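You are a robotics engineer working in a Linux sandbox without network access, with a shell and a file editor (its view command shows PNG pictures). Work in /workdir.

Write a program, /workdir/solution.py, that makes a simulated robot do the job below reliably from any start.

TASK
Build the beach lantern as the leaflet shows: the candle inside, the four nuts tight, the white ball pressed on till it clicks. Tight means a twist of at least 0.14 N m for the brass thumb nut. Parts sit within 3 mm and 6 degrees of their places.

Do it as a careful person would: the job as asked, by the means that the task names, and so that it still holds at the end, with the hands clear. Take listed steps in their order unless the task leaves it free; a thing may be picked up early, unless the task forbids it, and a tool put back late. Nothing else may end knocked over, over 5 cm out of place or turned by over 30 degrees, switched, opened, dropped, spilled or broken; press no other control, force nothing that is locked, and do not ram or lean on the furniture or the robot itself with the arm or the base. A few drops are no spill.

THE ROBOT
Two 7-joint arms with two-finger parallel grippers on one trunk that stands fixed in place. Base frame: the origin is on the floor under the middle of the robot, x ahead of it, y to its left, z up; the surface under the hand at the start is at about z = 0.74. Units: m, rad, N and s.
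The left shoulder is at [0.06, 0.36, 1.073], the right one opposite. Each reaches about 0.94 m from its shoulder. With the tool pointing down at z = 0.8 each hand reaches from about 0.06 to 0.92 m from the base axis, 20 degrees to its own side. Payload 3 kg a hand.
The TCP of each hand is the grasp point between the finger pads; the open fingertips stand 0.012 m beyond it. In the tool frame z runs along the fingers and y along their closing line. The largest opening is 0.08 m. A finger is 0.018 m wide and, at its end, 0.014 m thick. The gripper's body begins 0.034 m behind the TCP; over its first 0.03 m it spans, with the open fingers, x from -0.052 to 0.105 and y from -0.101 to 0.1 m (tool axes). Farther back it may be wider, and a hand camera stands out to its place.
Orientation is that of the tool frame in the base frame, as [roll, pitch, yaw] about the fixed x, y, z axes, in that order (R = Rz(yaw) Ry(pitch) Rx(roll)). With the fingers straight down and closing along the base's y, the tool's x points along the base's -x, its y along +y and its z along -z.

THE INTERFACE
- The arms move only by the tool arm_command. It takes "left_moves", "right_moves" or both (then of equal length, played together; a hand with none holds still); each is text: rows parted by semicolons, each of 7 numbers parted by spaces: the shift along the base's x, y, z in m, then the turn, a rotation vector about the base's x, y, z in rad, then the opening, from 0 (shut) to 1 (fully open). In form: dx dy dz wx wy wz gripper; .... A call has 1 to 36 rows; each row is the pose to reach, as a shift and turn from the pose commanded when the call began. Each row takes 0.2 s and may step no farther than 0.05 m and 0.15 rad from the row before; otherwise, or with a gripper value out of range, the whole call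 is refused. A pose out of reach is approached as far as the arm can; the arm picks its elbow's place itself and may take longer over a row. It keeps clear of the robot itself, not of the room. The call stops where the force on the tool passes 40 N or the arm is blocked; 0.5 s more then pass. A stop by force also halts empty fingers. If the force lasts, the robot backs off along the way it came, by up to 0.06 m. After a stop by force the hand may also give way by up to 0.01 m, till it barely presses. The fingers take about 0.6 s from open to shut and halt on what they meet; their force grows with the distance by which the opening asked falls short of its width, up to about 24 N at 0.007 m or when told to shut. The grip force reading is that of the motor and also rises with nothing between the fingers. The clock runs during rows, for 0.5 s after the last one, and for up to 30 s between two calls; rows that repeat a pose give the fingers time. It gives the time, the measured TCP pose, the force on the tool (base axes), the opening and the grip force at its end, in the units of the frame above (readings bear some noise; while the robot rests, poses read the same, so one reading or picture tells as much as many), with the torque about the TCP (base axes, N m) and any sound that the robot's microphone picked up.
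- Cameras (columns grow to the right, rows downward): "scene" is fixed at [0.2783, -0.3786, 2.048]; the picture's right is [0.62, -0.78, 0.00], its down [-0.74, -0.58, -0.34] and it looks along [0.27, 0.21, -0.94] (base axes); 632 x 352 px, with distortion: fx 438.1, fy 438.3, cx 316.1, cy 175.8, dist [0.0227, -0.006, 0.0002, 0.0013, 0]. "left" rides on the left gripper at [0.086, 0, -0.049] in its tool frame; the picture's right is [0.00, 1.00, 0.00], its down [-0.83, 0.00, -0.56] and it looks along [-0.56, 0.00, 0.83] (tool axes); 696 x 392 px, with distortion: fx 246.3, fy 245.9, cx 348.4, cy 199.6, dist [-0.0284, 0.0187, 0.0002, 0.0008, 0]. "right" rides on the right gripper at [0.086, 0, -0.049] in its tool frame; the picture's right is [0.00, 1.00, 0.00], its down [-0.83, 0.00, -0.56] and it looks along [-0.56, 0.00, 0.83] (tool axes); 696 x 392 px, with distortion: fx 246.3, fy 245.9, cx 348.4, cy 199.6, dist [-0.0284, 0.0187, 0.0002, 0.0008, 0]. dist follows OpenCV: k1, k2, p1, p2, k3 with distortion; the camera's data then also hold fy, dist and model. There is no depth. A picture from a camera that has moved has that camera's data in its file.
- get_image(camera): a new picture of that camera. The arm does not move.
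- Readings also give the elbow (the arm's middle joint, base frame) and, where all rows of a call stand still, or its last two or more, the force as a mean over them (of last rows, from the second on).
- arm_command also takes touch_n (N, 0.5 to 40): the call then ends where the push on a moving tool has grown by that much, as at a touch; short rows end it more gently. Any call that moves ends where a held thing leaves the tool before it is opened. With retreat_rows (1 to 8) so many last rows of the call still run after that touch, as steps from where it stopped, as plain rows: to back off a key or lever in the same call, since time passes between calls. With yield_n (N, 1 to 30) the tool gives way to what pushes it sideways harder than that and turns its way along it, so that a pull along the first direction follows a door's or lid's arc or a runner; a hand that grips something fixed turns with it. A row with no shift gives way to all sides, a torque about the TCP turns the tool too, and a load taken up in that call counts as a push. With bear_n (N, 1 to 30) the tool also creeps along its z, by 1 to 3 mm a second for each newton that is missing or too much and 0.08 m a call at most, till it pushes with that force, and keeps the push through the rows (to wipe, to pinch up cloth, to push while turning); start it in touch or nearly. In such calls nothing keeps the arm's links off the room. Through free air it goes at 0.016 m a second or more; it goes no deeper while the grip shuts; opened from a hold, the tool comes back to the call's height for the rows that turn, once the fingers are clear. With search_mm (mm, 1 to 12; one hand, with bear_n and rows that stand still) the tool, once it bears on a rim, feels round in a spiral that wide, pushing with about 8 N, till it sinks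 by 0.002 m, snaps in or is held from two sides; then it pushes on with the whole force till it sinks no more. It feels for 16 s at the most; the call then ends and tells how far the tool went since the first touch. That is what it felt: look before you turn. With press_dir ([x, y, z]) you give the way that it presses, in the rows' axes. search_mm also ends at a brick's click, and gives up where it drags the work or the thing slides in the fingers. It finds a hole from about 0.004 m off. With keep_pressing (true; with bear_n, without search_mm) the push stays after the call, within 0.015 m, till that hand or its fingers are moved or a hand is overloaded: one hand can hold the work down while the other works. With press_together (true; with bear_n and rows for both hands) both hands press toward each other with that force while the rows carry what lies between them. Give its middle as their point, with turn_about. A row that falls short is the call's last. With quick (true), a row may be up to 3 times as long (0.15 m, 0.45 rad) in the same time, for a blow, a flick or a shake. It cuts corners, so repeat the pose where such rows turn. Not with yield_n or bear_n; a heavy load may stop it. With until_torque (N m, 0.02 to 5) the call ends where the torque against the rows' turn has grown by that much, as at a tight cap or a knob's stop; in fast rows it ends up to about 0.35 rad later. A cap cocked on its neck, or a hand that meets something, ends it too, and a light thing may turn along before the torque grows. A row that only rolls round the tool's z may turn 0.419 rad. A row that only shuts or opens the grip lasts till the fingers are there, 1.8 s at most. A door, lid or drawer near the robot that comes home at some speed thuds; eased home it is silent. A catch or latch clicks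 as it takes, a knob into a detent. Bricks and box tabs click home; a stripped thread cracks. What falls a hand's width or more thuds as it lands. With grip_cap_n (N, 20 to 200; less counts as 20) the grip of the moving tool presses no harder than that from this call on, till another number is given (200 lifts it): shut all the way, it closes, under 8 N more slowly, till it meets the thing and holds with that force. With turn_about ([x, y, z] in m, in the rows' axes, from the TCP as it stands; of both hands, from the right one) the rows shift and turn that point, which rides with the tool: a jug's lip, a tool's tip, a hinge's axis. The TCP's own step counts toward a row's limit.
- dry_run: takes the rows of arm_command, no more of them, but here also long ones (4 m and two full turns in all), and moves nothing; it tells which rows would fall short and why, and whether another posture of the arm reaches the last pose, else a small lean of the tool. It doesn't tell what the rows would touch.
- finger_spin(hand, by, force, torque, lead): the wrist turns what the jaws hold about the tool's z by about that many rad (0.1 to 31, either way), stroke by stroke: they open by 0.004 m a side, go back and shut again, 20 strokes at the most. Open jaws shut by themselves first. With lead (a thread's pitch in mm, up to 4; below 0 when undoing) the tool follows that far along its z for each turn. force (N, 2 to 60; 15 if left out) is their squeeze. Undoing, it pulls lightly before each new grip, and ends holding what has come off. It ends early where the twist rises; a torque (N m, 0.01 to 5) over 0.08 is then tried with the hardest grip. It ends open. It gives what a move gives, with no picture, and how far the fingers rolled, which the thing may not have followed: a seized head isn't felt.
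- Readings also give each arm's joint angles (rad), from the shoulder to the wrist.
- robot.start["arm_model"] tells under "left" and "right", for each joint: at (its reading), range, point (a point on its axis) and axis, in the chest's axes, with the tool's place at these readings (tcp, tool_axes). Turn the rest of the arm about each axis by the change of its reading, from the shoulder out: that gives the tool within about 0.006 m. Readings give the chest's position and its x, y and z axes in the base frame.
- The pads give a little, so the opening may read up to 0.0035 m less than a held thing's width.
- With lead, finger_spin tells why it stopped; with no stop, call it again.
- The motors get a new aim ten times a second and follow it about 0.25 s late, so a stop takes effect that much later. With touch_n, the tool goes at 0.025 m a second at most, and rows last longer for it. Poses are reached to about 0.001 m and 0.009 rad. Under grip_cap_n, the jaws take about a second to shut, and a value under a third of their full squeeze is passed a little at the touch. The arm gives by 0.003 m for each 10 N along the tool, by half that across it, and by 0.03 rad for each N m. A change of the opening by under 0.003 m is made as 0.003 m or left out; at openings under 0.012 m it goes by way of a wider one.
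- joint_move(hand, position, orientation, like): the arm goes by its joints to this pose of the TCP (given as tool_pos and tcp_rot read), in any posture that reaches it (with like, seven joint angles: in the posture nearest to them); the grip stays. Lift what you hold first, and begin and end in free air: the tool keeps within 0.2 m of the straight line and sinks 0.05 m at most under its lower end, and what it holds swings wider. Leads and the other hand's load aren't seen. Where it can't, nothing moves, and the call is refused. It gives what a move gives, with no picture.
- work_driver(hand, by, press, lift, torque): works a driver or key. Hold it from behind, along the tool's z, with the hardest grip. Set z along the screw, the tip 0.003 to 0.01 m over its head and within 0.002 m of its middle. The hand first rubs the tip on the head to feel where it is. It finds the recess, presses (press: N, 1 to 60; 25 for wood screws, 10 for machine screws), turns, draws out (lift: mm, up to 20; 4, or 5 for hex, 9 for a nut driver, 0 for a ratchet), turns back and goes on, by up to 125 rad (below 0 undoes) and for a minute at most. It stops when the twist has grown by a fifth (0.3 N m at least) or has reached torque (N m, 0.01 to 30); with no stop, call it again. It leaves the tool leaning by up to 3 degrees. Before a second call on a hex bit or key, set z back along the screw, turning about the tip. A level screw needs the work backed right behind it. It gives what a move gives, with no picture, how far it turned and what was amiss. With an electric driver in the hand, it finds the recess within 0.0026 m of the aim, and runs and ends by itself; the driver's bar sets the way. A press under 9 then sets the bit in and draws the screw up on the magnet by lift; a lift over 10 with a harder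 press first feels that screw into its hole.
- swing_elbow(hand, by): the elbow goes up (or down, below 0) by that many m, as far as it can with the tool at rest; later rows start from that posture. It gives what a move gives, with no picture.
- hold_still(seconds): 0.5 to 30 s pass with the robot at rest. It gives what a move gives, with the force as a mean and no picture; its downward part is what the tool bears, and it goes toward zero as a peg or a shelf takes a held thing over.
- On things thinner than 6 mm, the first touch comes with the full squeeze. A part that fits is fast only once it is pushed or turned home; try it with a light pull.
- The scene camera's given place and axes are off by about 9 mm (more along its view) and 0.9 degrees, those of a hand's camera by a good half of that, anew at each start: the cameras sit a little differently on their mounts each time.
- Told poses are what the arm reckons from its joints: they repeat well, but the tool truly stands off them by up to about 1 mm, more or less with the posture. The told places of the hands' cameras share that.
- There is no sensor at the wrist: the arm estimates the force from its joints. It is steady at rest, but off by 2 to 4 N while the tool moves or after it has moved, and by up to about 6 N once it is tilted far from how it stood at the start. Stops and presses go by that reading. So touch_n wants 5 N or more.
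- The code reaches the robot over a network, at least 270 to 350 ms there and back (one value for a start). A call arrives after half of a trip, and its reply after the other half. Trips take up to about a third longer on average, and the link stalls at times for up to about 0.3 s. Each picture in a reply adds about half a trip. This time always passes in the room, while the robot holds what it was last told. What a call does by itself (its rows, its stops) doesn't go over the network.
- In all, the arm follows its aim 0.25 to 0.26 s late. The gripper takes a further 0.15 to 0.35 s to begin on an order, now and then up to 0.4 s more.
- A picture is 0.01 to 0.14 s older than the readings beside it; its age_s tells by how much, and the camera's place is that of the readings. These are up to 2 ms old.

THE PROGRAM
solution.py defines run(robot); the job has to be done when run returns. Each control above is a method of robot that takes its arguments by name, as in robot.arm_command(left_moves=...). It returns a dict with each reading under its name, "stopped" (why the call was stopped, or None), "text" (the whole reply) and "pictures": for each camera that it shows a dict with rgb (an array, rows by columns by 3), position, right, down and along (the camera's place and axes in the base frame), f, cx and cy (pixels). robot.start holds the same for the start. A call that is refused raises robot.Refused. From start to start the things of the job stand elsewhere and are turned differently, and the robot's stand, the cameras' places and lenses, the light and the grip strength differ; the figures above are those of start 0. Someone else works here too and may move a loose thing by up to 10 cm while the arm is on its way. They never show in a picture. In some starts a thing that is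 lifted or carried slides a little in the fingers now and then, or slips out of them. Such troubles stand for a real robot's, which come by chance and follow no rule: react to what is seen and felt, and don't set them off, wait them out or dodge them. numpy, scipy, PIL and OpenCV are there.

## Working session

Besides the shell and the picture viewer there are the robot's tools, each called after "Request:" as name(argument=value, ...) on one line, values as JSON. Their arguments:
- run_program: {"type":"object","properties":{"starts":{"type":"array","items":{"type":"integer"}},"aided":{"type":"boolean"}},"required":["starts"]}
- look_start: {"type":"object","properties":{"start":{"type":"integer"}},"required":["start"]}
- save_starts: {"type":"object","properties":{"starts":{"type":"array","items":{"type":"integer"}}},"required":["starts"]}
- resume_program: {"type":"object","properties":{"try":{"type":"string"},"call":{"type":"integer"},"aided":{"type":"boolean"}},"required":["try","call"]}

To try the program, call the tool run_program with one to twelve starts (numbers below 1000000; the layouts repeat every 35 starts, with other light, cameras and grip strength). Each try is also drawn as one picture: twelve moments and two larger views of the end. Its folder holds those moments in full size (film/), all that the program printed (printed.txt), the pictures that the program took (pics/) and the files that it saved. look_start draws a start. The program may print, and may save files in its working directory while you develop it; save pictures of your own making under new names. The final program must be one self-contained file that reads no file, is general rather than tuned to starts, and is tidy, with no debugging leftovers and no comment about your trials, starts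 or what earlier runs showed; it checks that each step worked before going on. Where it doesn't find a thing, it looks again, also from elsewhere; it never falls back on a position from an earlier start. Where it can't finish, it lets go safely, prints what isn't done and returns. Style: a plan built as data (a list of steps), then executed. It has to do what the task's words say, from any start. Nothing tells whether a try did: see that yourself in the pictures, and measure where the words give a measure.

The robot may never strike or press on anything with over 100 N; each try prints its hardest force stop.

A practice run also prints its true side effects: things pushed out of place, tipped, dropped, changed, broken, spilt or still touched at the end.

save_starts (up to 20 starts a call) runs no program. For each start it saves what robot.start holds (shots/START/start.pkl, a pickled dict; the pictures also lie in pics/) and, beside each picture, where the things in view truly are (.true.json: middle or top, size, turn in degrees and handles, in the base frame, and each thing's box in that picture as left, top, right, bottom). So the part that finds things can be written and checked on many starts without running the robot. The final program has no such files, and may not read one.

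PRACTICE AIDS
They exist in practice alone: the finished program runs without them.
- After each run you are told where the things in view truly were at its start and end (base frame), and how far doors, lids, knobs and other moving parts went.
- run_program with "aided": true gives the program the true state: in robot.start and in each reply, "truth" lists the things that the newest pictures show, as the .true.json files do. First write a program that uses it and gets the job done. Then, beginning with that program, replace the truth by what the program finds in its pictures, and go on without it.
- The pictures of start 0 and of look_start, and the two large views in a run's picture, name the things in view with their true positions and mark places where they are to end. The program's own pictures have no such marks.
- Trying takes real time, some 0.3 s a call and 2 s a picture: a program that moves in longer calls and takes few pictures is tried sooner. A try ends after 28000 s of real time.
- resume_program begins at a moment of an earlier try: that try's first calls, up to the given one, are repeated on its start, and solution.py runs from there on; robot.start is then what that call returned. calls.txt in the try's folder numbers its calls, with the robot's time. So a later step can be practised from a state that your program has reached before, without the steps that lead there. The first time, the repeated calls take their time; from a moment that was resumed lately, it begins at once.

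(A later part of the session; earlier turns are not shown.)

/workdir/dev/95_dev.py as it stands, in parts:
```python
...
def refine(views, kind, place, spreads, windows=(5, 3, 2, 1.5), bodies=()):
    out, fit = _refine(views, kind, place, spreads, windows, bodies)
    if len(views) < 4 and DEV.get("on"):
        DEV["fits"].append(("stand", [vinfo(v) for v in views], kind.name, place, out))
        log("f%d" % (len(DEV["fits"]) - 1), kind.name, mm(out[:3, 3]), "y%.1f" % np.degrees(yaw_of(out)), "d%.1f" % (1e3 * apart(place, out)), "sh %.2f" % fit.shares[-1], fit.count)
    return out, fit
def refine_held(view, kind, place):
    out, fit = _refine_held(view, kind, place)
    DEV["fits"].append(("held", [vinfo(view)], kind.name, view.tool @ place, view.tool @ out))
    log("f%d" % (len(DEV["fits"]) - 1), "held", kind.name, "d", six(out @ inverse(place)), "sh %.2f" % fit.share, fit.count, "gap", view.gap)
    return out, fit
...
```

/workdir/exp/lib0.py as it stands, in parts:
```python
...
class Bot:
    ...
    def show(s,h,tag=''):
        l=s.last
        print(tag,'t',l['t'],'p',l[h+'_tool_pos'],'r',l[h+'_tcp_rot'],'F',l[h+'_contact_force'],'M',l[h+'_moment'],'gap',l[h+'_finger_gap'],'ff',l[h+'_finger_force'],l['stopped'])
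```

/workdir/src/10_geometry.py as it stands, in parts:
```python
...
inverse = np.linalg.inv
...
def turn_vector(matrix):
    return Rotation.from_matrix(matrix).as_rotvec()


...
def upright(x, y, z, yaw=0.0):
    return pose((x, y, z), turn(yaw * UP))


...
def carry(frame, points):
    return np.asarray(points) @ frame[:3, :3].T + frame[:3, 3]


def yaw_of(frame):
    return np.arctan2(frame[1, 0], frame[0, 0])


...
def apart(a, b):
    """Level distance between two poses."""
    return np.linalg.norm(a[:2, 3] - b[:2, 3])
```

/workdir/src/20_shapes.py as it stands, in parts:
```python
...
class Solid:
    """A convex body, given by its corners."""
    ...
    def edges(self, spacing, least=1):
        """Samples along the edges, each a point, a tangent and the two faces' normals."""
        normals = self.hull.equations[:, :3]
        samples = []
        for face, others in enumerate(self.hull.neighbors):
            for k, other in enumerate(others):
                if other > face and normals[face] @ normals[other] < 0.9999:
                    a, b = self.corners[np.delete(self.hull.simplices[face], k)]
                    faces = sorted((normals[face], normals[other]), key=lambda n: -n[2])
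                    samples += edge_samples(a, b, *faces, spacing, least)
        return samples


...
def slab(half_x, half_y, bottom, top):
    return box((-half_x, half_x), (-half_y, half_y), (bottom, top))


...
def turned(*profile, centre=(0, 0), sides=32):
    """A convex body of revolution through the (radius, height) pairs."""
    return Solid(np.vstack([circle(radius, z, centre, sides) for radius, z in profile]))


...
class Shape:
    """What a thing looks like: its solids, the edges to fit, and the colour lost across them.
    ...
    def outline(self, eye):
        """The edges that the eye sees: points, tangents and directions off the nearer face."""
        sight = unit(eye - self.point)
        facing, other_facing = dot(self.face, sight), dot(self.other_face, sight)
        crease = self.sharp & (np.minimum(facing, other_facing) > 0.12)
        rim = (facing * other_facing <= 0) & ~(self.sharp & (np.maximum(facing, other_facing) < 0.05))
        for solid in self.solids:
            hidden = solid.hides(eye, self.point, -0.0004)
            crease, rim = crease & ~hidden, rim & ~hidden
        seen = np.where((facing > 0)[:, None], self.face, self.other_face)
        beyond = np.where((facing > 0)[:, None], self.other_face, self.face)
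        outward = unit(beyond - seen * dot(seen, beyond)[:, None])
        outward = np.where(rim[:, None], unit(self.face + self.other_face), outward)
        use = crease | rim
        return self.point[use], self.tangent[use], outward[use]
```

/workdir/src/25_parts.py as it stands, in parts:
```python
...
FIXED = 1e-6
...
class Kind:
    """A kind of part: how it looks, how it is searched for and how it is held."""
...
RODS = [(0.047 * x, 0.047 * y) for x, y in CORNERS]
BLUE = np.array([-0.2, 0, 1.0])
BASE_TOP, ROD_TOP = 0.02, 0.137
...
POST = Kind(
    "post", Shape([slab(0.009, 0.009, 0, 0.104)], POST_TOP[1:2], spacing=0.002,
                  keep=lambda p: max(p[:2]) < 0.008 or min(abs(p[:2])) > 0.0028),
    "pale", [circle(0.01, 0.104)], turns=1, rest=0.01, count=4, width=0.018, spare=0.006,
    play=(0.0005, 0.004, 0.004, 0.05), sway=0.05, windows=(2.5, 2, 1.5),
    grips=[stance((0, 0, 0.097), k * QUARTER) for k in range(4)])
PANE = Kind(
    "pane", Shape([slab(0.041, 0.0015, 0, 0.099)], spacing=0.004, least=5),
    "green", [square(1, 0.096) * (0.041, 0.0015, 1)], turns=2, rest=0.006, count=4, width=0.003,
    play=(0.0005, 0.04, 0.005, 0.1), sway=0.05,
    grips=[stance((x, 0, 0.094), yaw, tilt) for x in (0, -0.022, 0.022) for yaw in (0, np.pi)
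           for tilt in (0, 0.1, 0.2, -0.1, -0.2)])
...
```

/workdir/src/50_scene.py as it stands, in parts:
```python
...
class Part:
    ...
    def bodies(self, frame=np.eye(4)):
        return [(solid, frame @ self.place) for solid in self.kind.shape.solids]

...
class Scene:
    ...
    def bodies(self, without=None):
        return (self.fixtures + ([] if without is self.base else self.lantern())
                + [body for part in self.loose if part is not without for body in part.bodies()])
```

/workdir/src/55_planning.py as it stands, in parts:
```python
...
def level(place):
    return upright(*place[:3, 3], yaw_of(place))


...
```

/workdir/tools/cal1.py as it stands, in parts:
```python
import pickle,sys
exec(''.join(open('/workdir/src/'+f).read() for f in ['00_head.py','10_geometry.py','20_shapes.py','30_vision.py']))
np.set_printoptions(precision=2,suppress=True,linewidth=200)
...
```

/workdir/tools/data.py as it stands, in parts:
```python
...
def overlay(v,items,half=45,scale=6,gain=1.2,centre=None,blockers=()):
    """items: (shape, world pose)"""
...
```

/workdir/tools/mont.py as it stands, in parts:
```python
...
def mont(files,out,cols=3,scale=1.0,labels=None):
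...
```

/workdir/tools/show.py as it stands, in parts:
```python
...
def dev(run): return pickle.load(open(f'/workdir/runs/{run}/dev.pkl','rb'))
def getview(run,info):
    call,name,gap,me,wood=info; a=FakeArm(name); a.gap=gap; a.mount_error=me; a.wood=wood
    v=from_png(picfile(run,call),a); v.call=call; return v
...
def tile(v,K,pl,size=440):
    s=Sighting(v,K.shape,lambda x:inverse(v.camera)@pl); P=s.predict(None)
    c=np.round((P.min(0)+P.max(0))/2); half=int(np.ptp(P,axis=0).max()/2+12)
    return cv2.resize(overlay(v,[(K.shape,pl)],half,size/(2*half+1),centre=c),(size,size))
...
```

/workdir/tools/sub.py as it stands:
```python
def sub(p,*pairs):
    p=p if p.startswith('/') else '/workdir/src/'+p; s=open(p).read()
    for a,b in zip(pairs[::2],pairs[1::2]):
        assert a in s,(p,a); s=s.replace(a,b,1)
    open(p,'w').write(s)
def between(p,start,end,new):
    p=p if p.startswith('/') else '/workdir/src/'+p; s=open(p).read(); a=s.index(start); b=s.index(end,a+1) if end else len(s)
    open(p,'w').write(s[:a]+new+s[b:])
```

View /workdir/view/a.png

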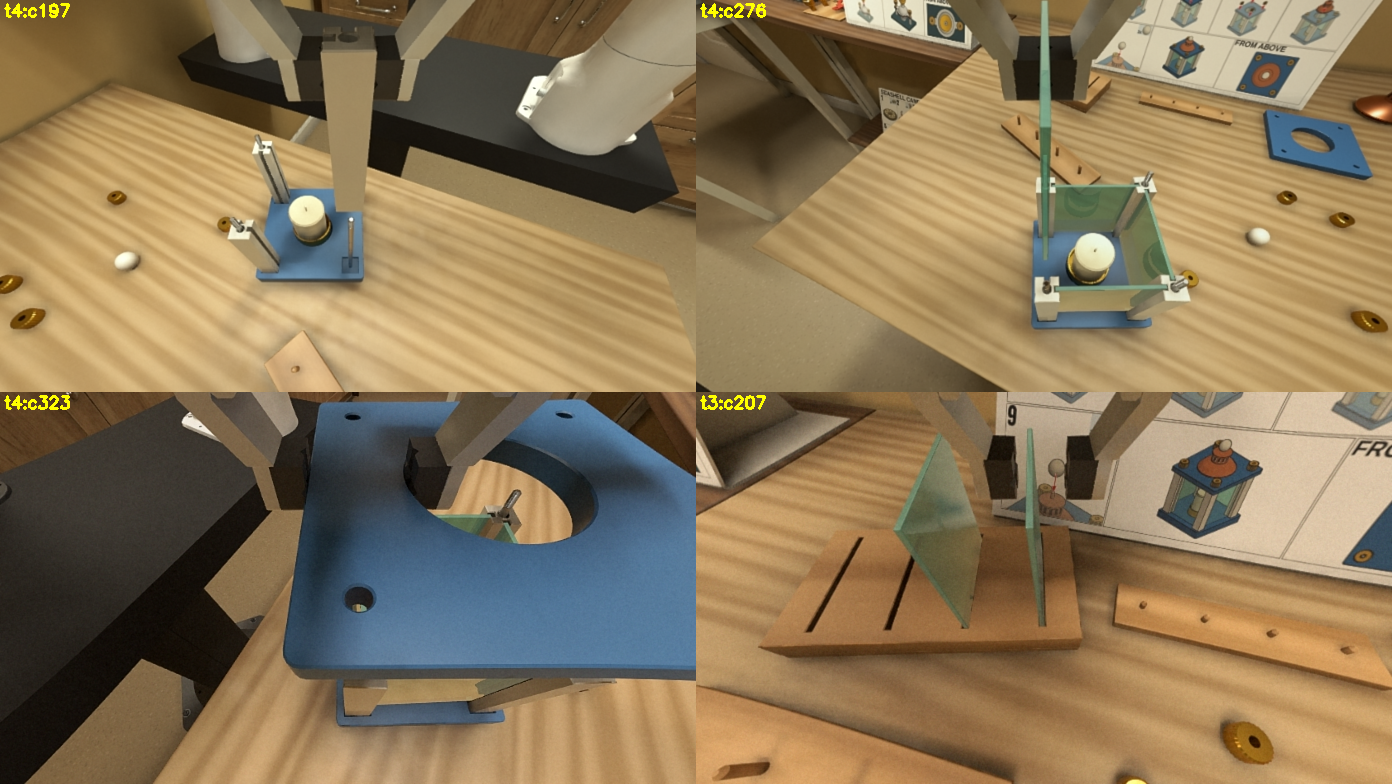

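```bash
cd /workdir; cat > /tmp/r.py <<'E'
import sys; sys.argv=sys.argv[:1]; __name__='x'
exec(open('/workdir/tools/show.py').read())
ROD=Kind('rod',Shape([turned((0.0025,0.09),(0.0025,ROD_TOP-0.001),(0.0017,ROD_TOP),sides=12)],spacing=0.003,keep=lambda p:p[2]>0.091),'pale',[])
ims=[]
for run in ('010_start4','010_start16','010_start3'):
    D=dev(run); F=D['fits']
    for i,(how,infos,kind,p0,p1) in enumerate(F):
        if how=='stand' and kind=='base' and F[i-1][0]=='held' and F[i-1][2]=='post' and F[i-2][2]=='base':
            v=getview(run,infos[-1]); h=F[i-1][4]; b=level(p1)
            r=min((b@upright(*r,0) for r in RODS),key=lambda r:apart(r,h))
            q,f=refine([v],ROD,r,(0.002,0.002,FIXED,FIXED,FIXED,FIXED),(4,3,2,1.5),Part(POST,h).bodies())
            print(run[-2:],i,v.arm.name,'rod-rim in tool',(v.tool[:3,:3].T@(q[:3,3]-r[:3,3])*1e3)[:2].round(1),'%.2f'%f.share,f.count)
            if len(ims)<6 and i in(24,35,42,49,61,69): ims.append(overlay(v,[(ROD.shape,q)],30,7))
mont(ims,'/workdir/view/a.png',3)
E
python3 /tmp/r.py
```

```text
t4 24 right rod-rim in tool [ 0.4 -0.2] 0.78 28
t4 26 right rod-rim in tool [ 0.6 -0.3] 1.00 36
t4 28 right rod-rim in tool [0.7 0.1] 1.00 36
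t4 35 left rod-rim in tool [-0.5 -0.4] 1.00 36
t4 42 left rod-rim in tool [ 0.4 -0.1] 0.94 34
t4 49 left rod-rim in tool [ 0.5 -0.7] 0.94 34
t4 51 left rod-rim in tool [ 0.6 -1. ] 0.94 34
t4 53 left rod-rim in tool [ 0.6 -0.8] 0.97 35
t4 55 left rod-rim in tool [ 0.7 -0.6] 0.94 34
t4 57 left rod-rim in tool [ 0.8 -1. ] 0.94 34
t4 59 left rod-rim in tool [ 0.7 -1. ] 0.94 34
t4 61 left rod-rim in tool [ 1. -1.] 0.94 34
t4 63 left rod-rim in tool [ 0.9 -1. ] 0.94 34
t4 65 left rod-rim in tool [ 0.7 -0.7] 0.94 34
t4 67 left rod-rim in tool [ 0.8 -0.6] 0.94 34
t4 69 left rod-rim in tool [ 1.1 -1. ] 0.94 34
16 24 left rod-rim in tool [-0.8 -0. ] 1.00 36
16 31 left rod-rim in tool [-0.1 -0.3] 1.00 36
16 38 left rod-rim in tool [-0.4 -0.2] 1.00 36
16 45 left rod-rim in tool [-1.1  0.3] 1.00 36
t3 24 left rod-rim in tool [-1.4 -0.6] 0.89 32
t3 31 left rod-rim in tool [-0.5 -0.2] 1.00 36
t3 38 left rod-rim in tool [-0.8  0.3] 0.97 35
t3 45 left rod-rim in tool [-1.1  0.7] 1.00 36
```

View /workdir/view/a.png

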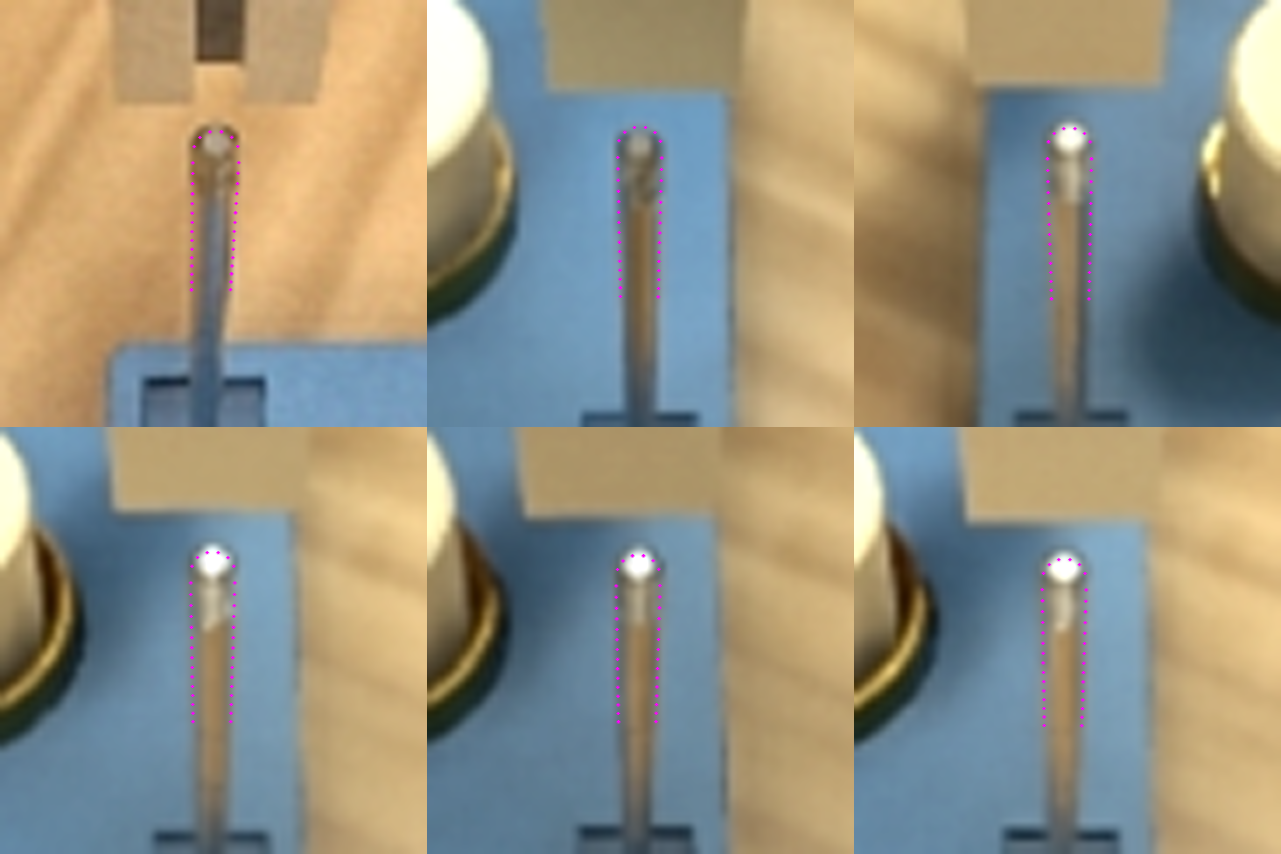

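```bash
cd /workdir; python3 tools/show.py 010_start3 46 47 53 54 60 61 && echo ok
```

```text
ok
```

View /workdir/view/a.png

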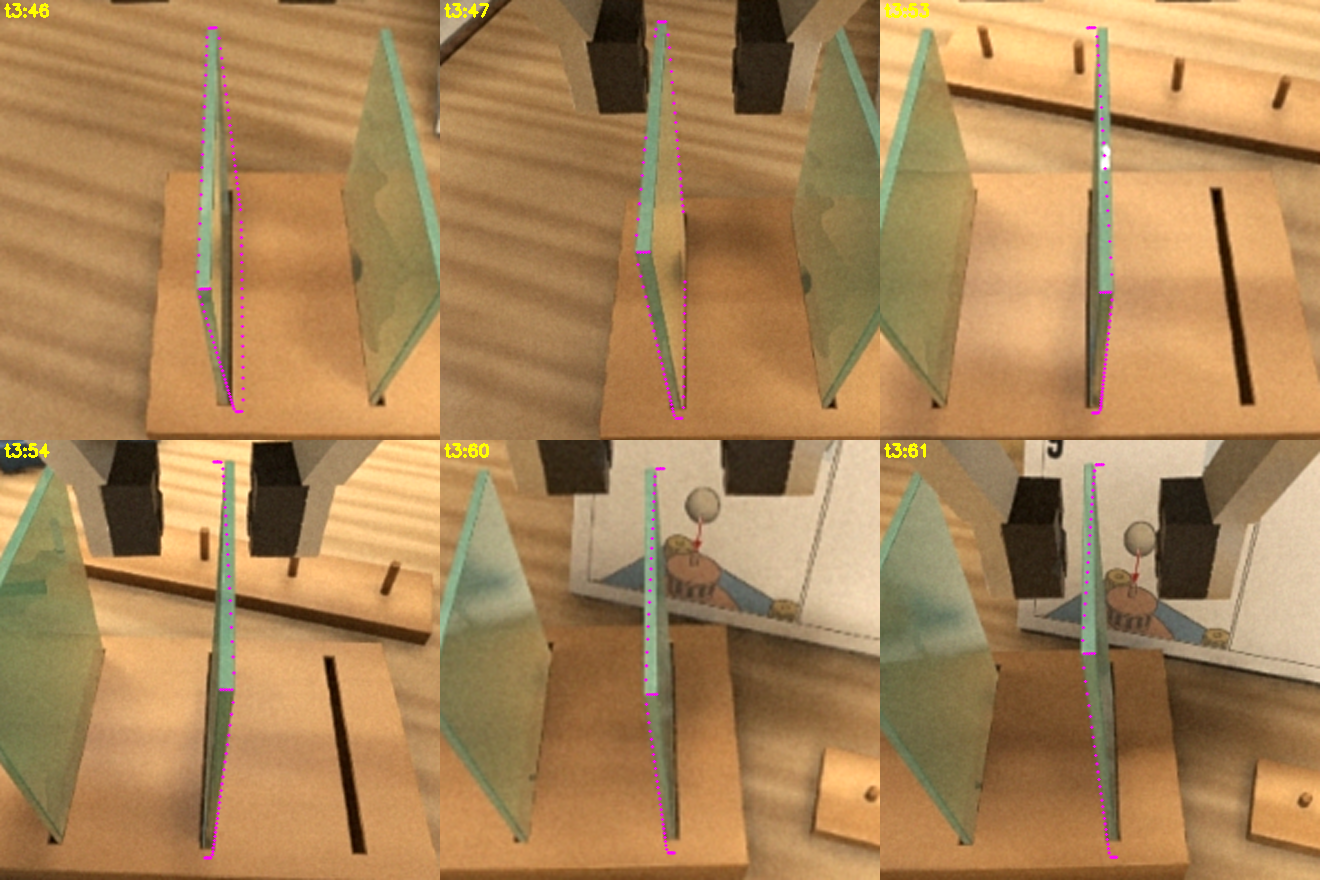

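```bash
cd /workdir; python3 - <<'E'
exec(open('/workdir/tools/sub.py').read())
sub('20_shapes.py',"key=lambda n: -n[2])","key=lambda n: (-round(n[2], 3), abs(n[1])))",
"""        crease = self.sharp & (np.minimum(facing, other_facing) > 0.12)
""","""        crease = self.sharp & (np.minimum(facing, other_facing) > (0.12 if self.tone is None else 0)) & (facing > 0.12)
""")
sub('25_parts.py','Shape([slab(0.041, 0.0015, 0, 0.099)], spacing=0.004, least=5),','Shape([slab(0.041, 0.0015, 0, 0.099)], tone=GREEN, spacing=0.005, least=5),',
"BLUE = np.array([-0.2, 0, 1.0])","BLUE, GREEN = np.array([-0.2, 0, 1.0]), np.array([-1.0, 1.2, -0.2])")
E
cat > /tmp/p.py <<'E'
import sys; sys.argv=sys.argv[:1]; __name__='x'
exec(open('/workdir/tools/show.py').read())
six=lambda m: np.r_[m[:3,3]*1e3,np.degrees(turn_vector(m[:3,:3]))].round(1)
ims=[]
for run in ('010_start3','010_start4','010_start16','009_start30'):
    D=dev(run); F=D['fits']; st=D['states'][1][1]; fx=[(Solid(c),p) for c,p in st['fixtures']]
    for i,(how,infos,kind,p0,p1) in enumerate(F):
        if kind!='pane': continue
        V=[getview(run,j) for j in infos]
        if how=='stand':
            if len(V)==1: p=p0
            p,f=refine(V,PANE,p,(0.004,0.004,*PANE.play),(8,5,3,2,1.5),fx)
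            print(run[-2:],i,(carry(p,[0,0,.0495])*1e3).round(1),'yaw %.1f lean %.1f'%(np.degrees(yaw_of(p)),np.degrees(p[2,1])),np.round(f.shares,2),f.count,end='\n' if len(V)==2 else ' | ')
            if run[-1]=='3' and i in(46,53,60): ims.append(tile(V[-1],PANE,p))
            nominal=None
        elif p0[2,3]>0.87 or nominal is None:
            v=V[0]
            if nominal is None: nominal=inverse(v.tool)@p0
            q,f=refine_held(v,PANE,nominal)
            if i<80: print('     held',six(q@inverse(nominal)),'%.2f'%f.share,f.count)
            if (run[-1],i) in(('0',67),('4',73),('3',49)): ims.append(tile(v,PANE,v.tool@q))
mont(ims,'/workdir/view/a.png',3)
E
python3 /tmp/p.py
```

```text
t3 46 [776.1 238.8 796.3] yaw 15.2 lean -2.2 [0.9] 70 | t3 47 [776.1 238.8 796.4] yaw 15.3 lean -2.3 [0.88 0.9 ] 147
     held [-1.4  0.4  3.   0.2 -0.8  0.1] 0.97 60
     held [-0.4  0.4  0.1  0.1 -0.4  0.1] 0.94 61
     held [-0.3  0.4  0.   0.  -0.4  0.1] 0.92 60
t3 53 [790.  189.7 795.7] yaw 13.1 lean -1.3 [0.74] 56 | t3 54 [790.  190.3 795.8] yaw 15.4 lean -2.0 [0.75 0.84] 121
     held [-0.5  0.4 -0.1  0.1  0.   0.1] 0.78 51
     held [-0.3  0.4  0.   0.  -0.   0.1] 0.91 58
     held [-0.3  0.4  0.  -0.  -0.   0.1] 0.86 55
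t3 60 [817.1  94.8 795.8] yaw 16.7 lean -2.6 [0.93] 71 | t3 61 [817.3  94.7 796.2] yaw 16.7 lean -2.7 [0.92 0.9 ] 140
t4 70 [806.7 234.3 795.5] yaw 169.7 lean 1.9 [0.88] 67 | t4 71 [806.8 234.2 795.7] yaw 169.7 lean 2.0 [0.88 0.88] 134
     held [-0.4  0.2 -0.1  0.   0.   0.1] 0.98 59
     held [-0.2  0.3 -0.1  0.2  0.1  0. ] 0.83 50
     held [-0.2  0.3 -0.1  0.2  0.1  0. ] 0.75 45
t4 77 [796.3 185.  795.6] yaw 167.8 lean 2.9 [0.94] 78 | t4 78 [796.3 185.  795.5] yaw 167.7 lean 2.8 [0.93 0.87] 143
     held [ 0.3  0.2  0.2  0.1 -0.1  0.1] 0.90 54
t4 84 [816.8 282.9 795.8] yaw 167.7 lean 2.4 [0.87] 66 | t4 85 [816.8 282.9 795.7] yaw 167.7 lean 2.6 [0.87 0.88] 133
t4 91 [787.6 136.3 795.2] yaw 167.8 lean 3.0 [0.87] 66 | t4 92 [787.5 136.2 795.3] yaw 167.8 lean 3.3 [0.88 0.91] 136
16 46 [832.  178.  795.5] yaw 166.2 lean 3.5 [0.76] 58 | 16 47 [832.4 179.3 795.5] yaw 166.2 lean 1.8 [0.82 0.87] 128
     held [ 0.1  0.2  0.2 -0.1 -0.2 -0.1] 0.82 45
     held [ 0.2  0.3  0.2  0.  -0.1 -0.1] 0.68 38
     held [ 0.2  0.3  0.2  0.1 -0.1 -0. ] 0.70 39
16 53 [819.9 129.1 794.9] yaw 164.0 lean 3.9 [0.79] 60 | 16 54 [820.3 130.3 795. ] yaw 164.0 lean 2.4 [0.79 0.87] 126
     held [ 0.7  0.1  0.3  0.1  0.  -0. ] 0.84 46
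     held [ 0.8  0.2  0.3  0.1  0.1 -0.1] 0.67 37
     held [ 0.8  0.2  0.2  0.1  0.2 -0.1] 0.71 39
16 60 [845.7 227.1 795.2] yaw 164.5 lean 2.3 [0.82] 62 | 16 61 [845.8 227.2 795.2] yaw 164.3 lean 2.4 [0.75 0.83] 120
     held [ 0.5  0.2  0.2  0.  -0.   0. ] 0.80 44
     held [ 0.6  0.4  0.2 -0.1  0.1 -0. ] 0.86 48
     held [ 0.6  0.3  0.2 -0.   0.1 -0.1] 0.66 37
16 67 [857.7 275.8 795.8] yaw 164.2 lean 2.6 [0.78] 59 | 16 68 [857.7 275.8 795.6] yaw 164.2 lean 2.6 [0.79 0.96] 133
     held [-0.   0.3  0.1  0.1 -0.1 -0.1] 0.71 40
     held [ 0.1  0.3  0.  -0.   0.  -0.1] 0.75 42
     held [ 0.1  0.3  0.  -0.1  0.1 -0.1] 0.71 40
30 56 [760.6 228.2 795.8] yaw 3.9 lean -2.3 [0.89] 83 | 30 57 [760.6 228.2 795.9] yaw 3.9 lean -2.3 [0.89 0.94] 170
     held [ 0.6  0.1  0.2  0.1 -0.1 -0. ] 0.73 47
     held [ 0.2  0.1  0.3  0.  -0.4  0.1] 0.59 38
30 64 [764.  177.9 795.6] yaw 3.9 lean -2.4 [0.85] 79 | 30 65 [763.8 178.2 795.8] yaw 4.0 lean -2.3 [0.88 0.91] 167
     held [-0.8  0.1  0.   0.1 -0.1  0. ] 0.72 47
     held [-0.2 -0.   3.6  0.  -0.1  0.1] 0.69 43
```

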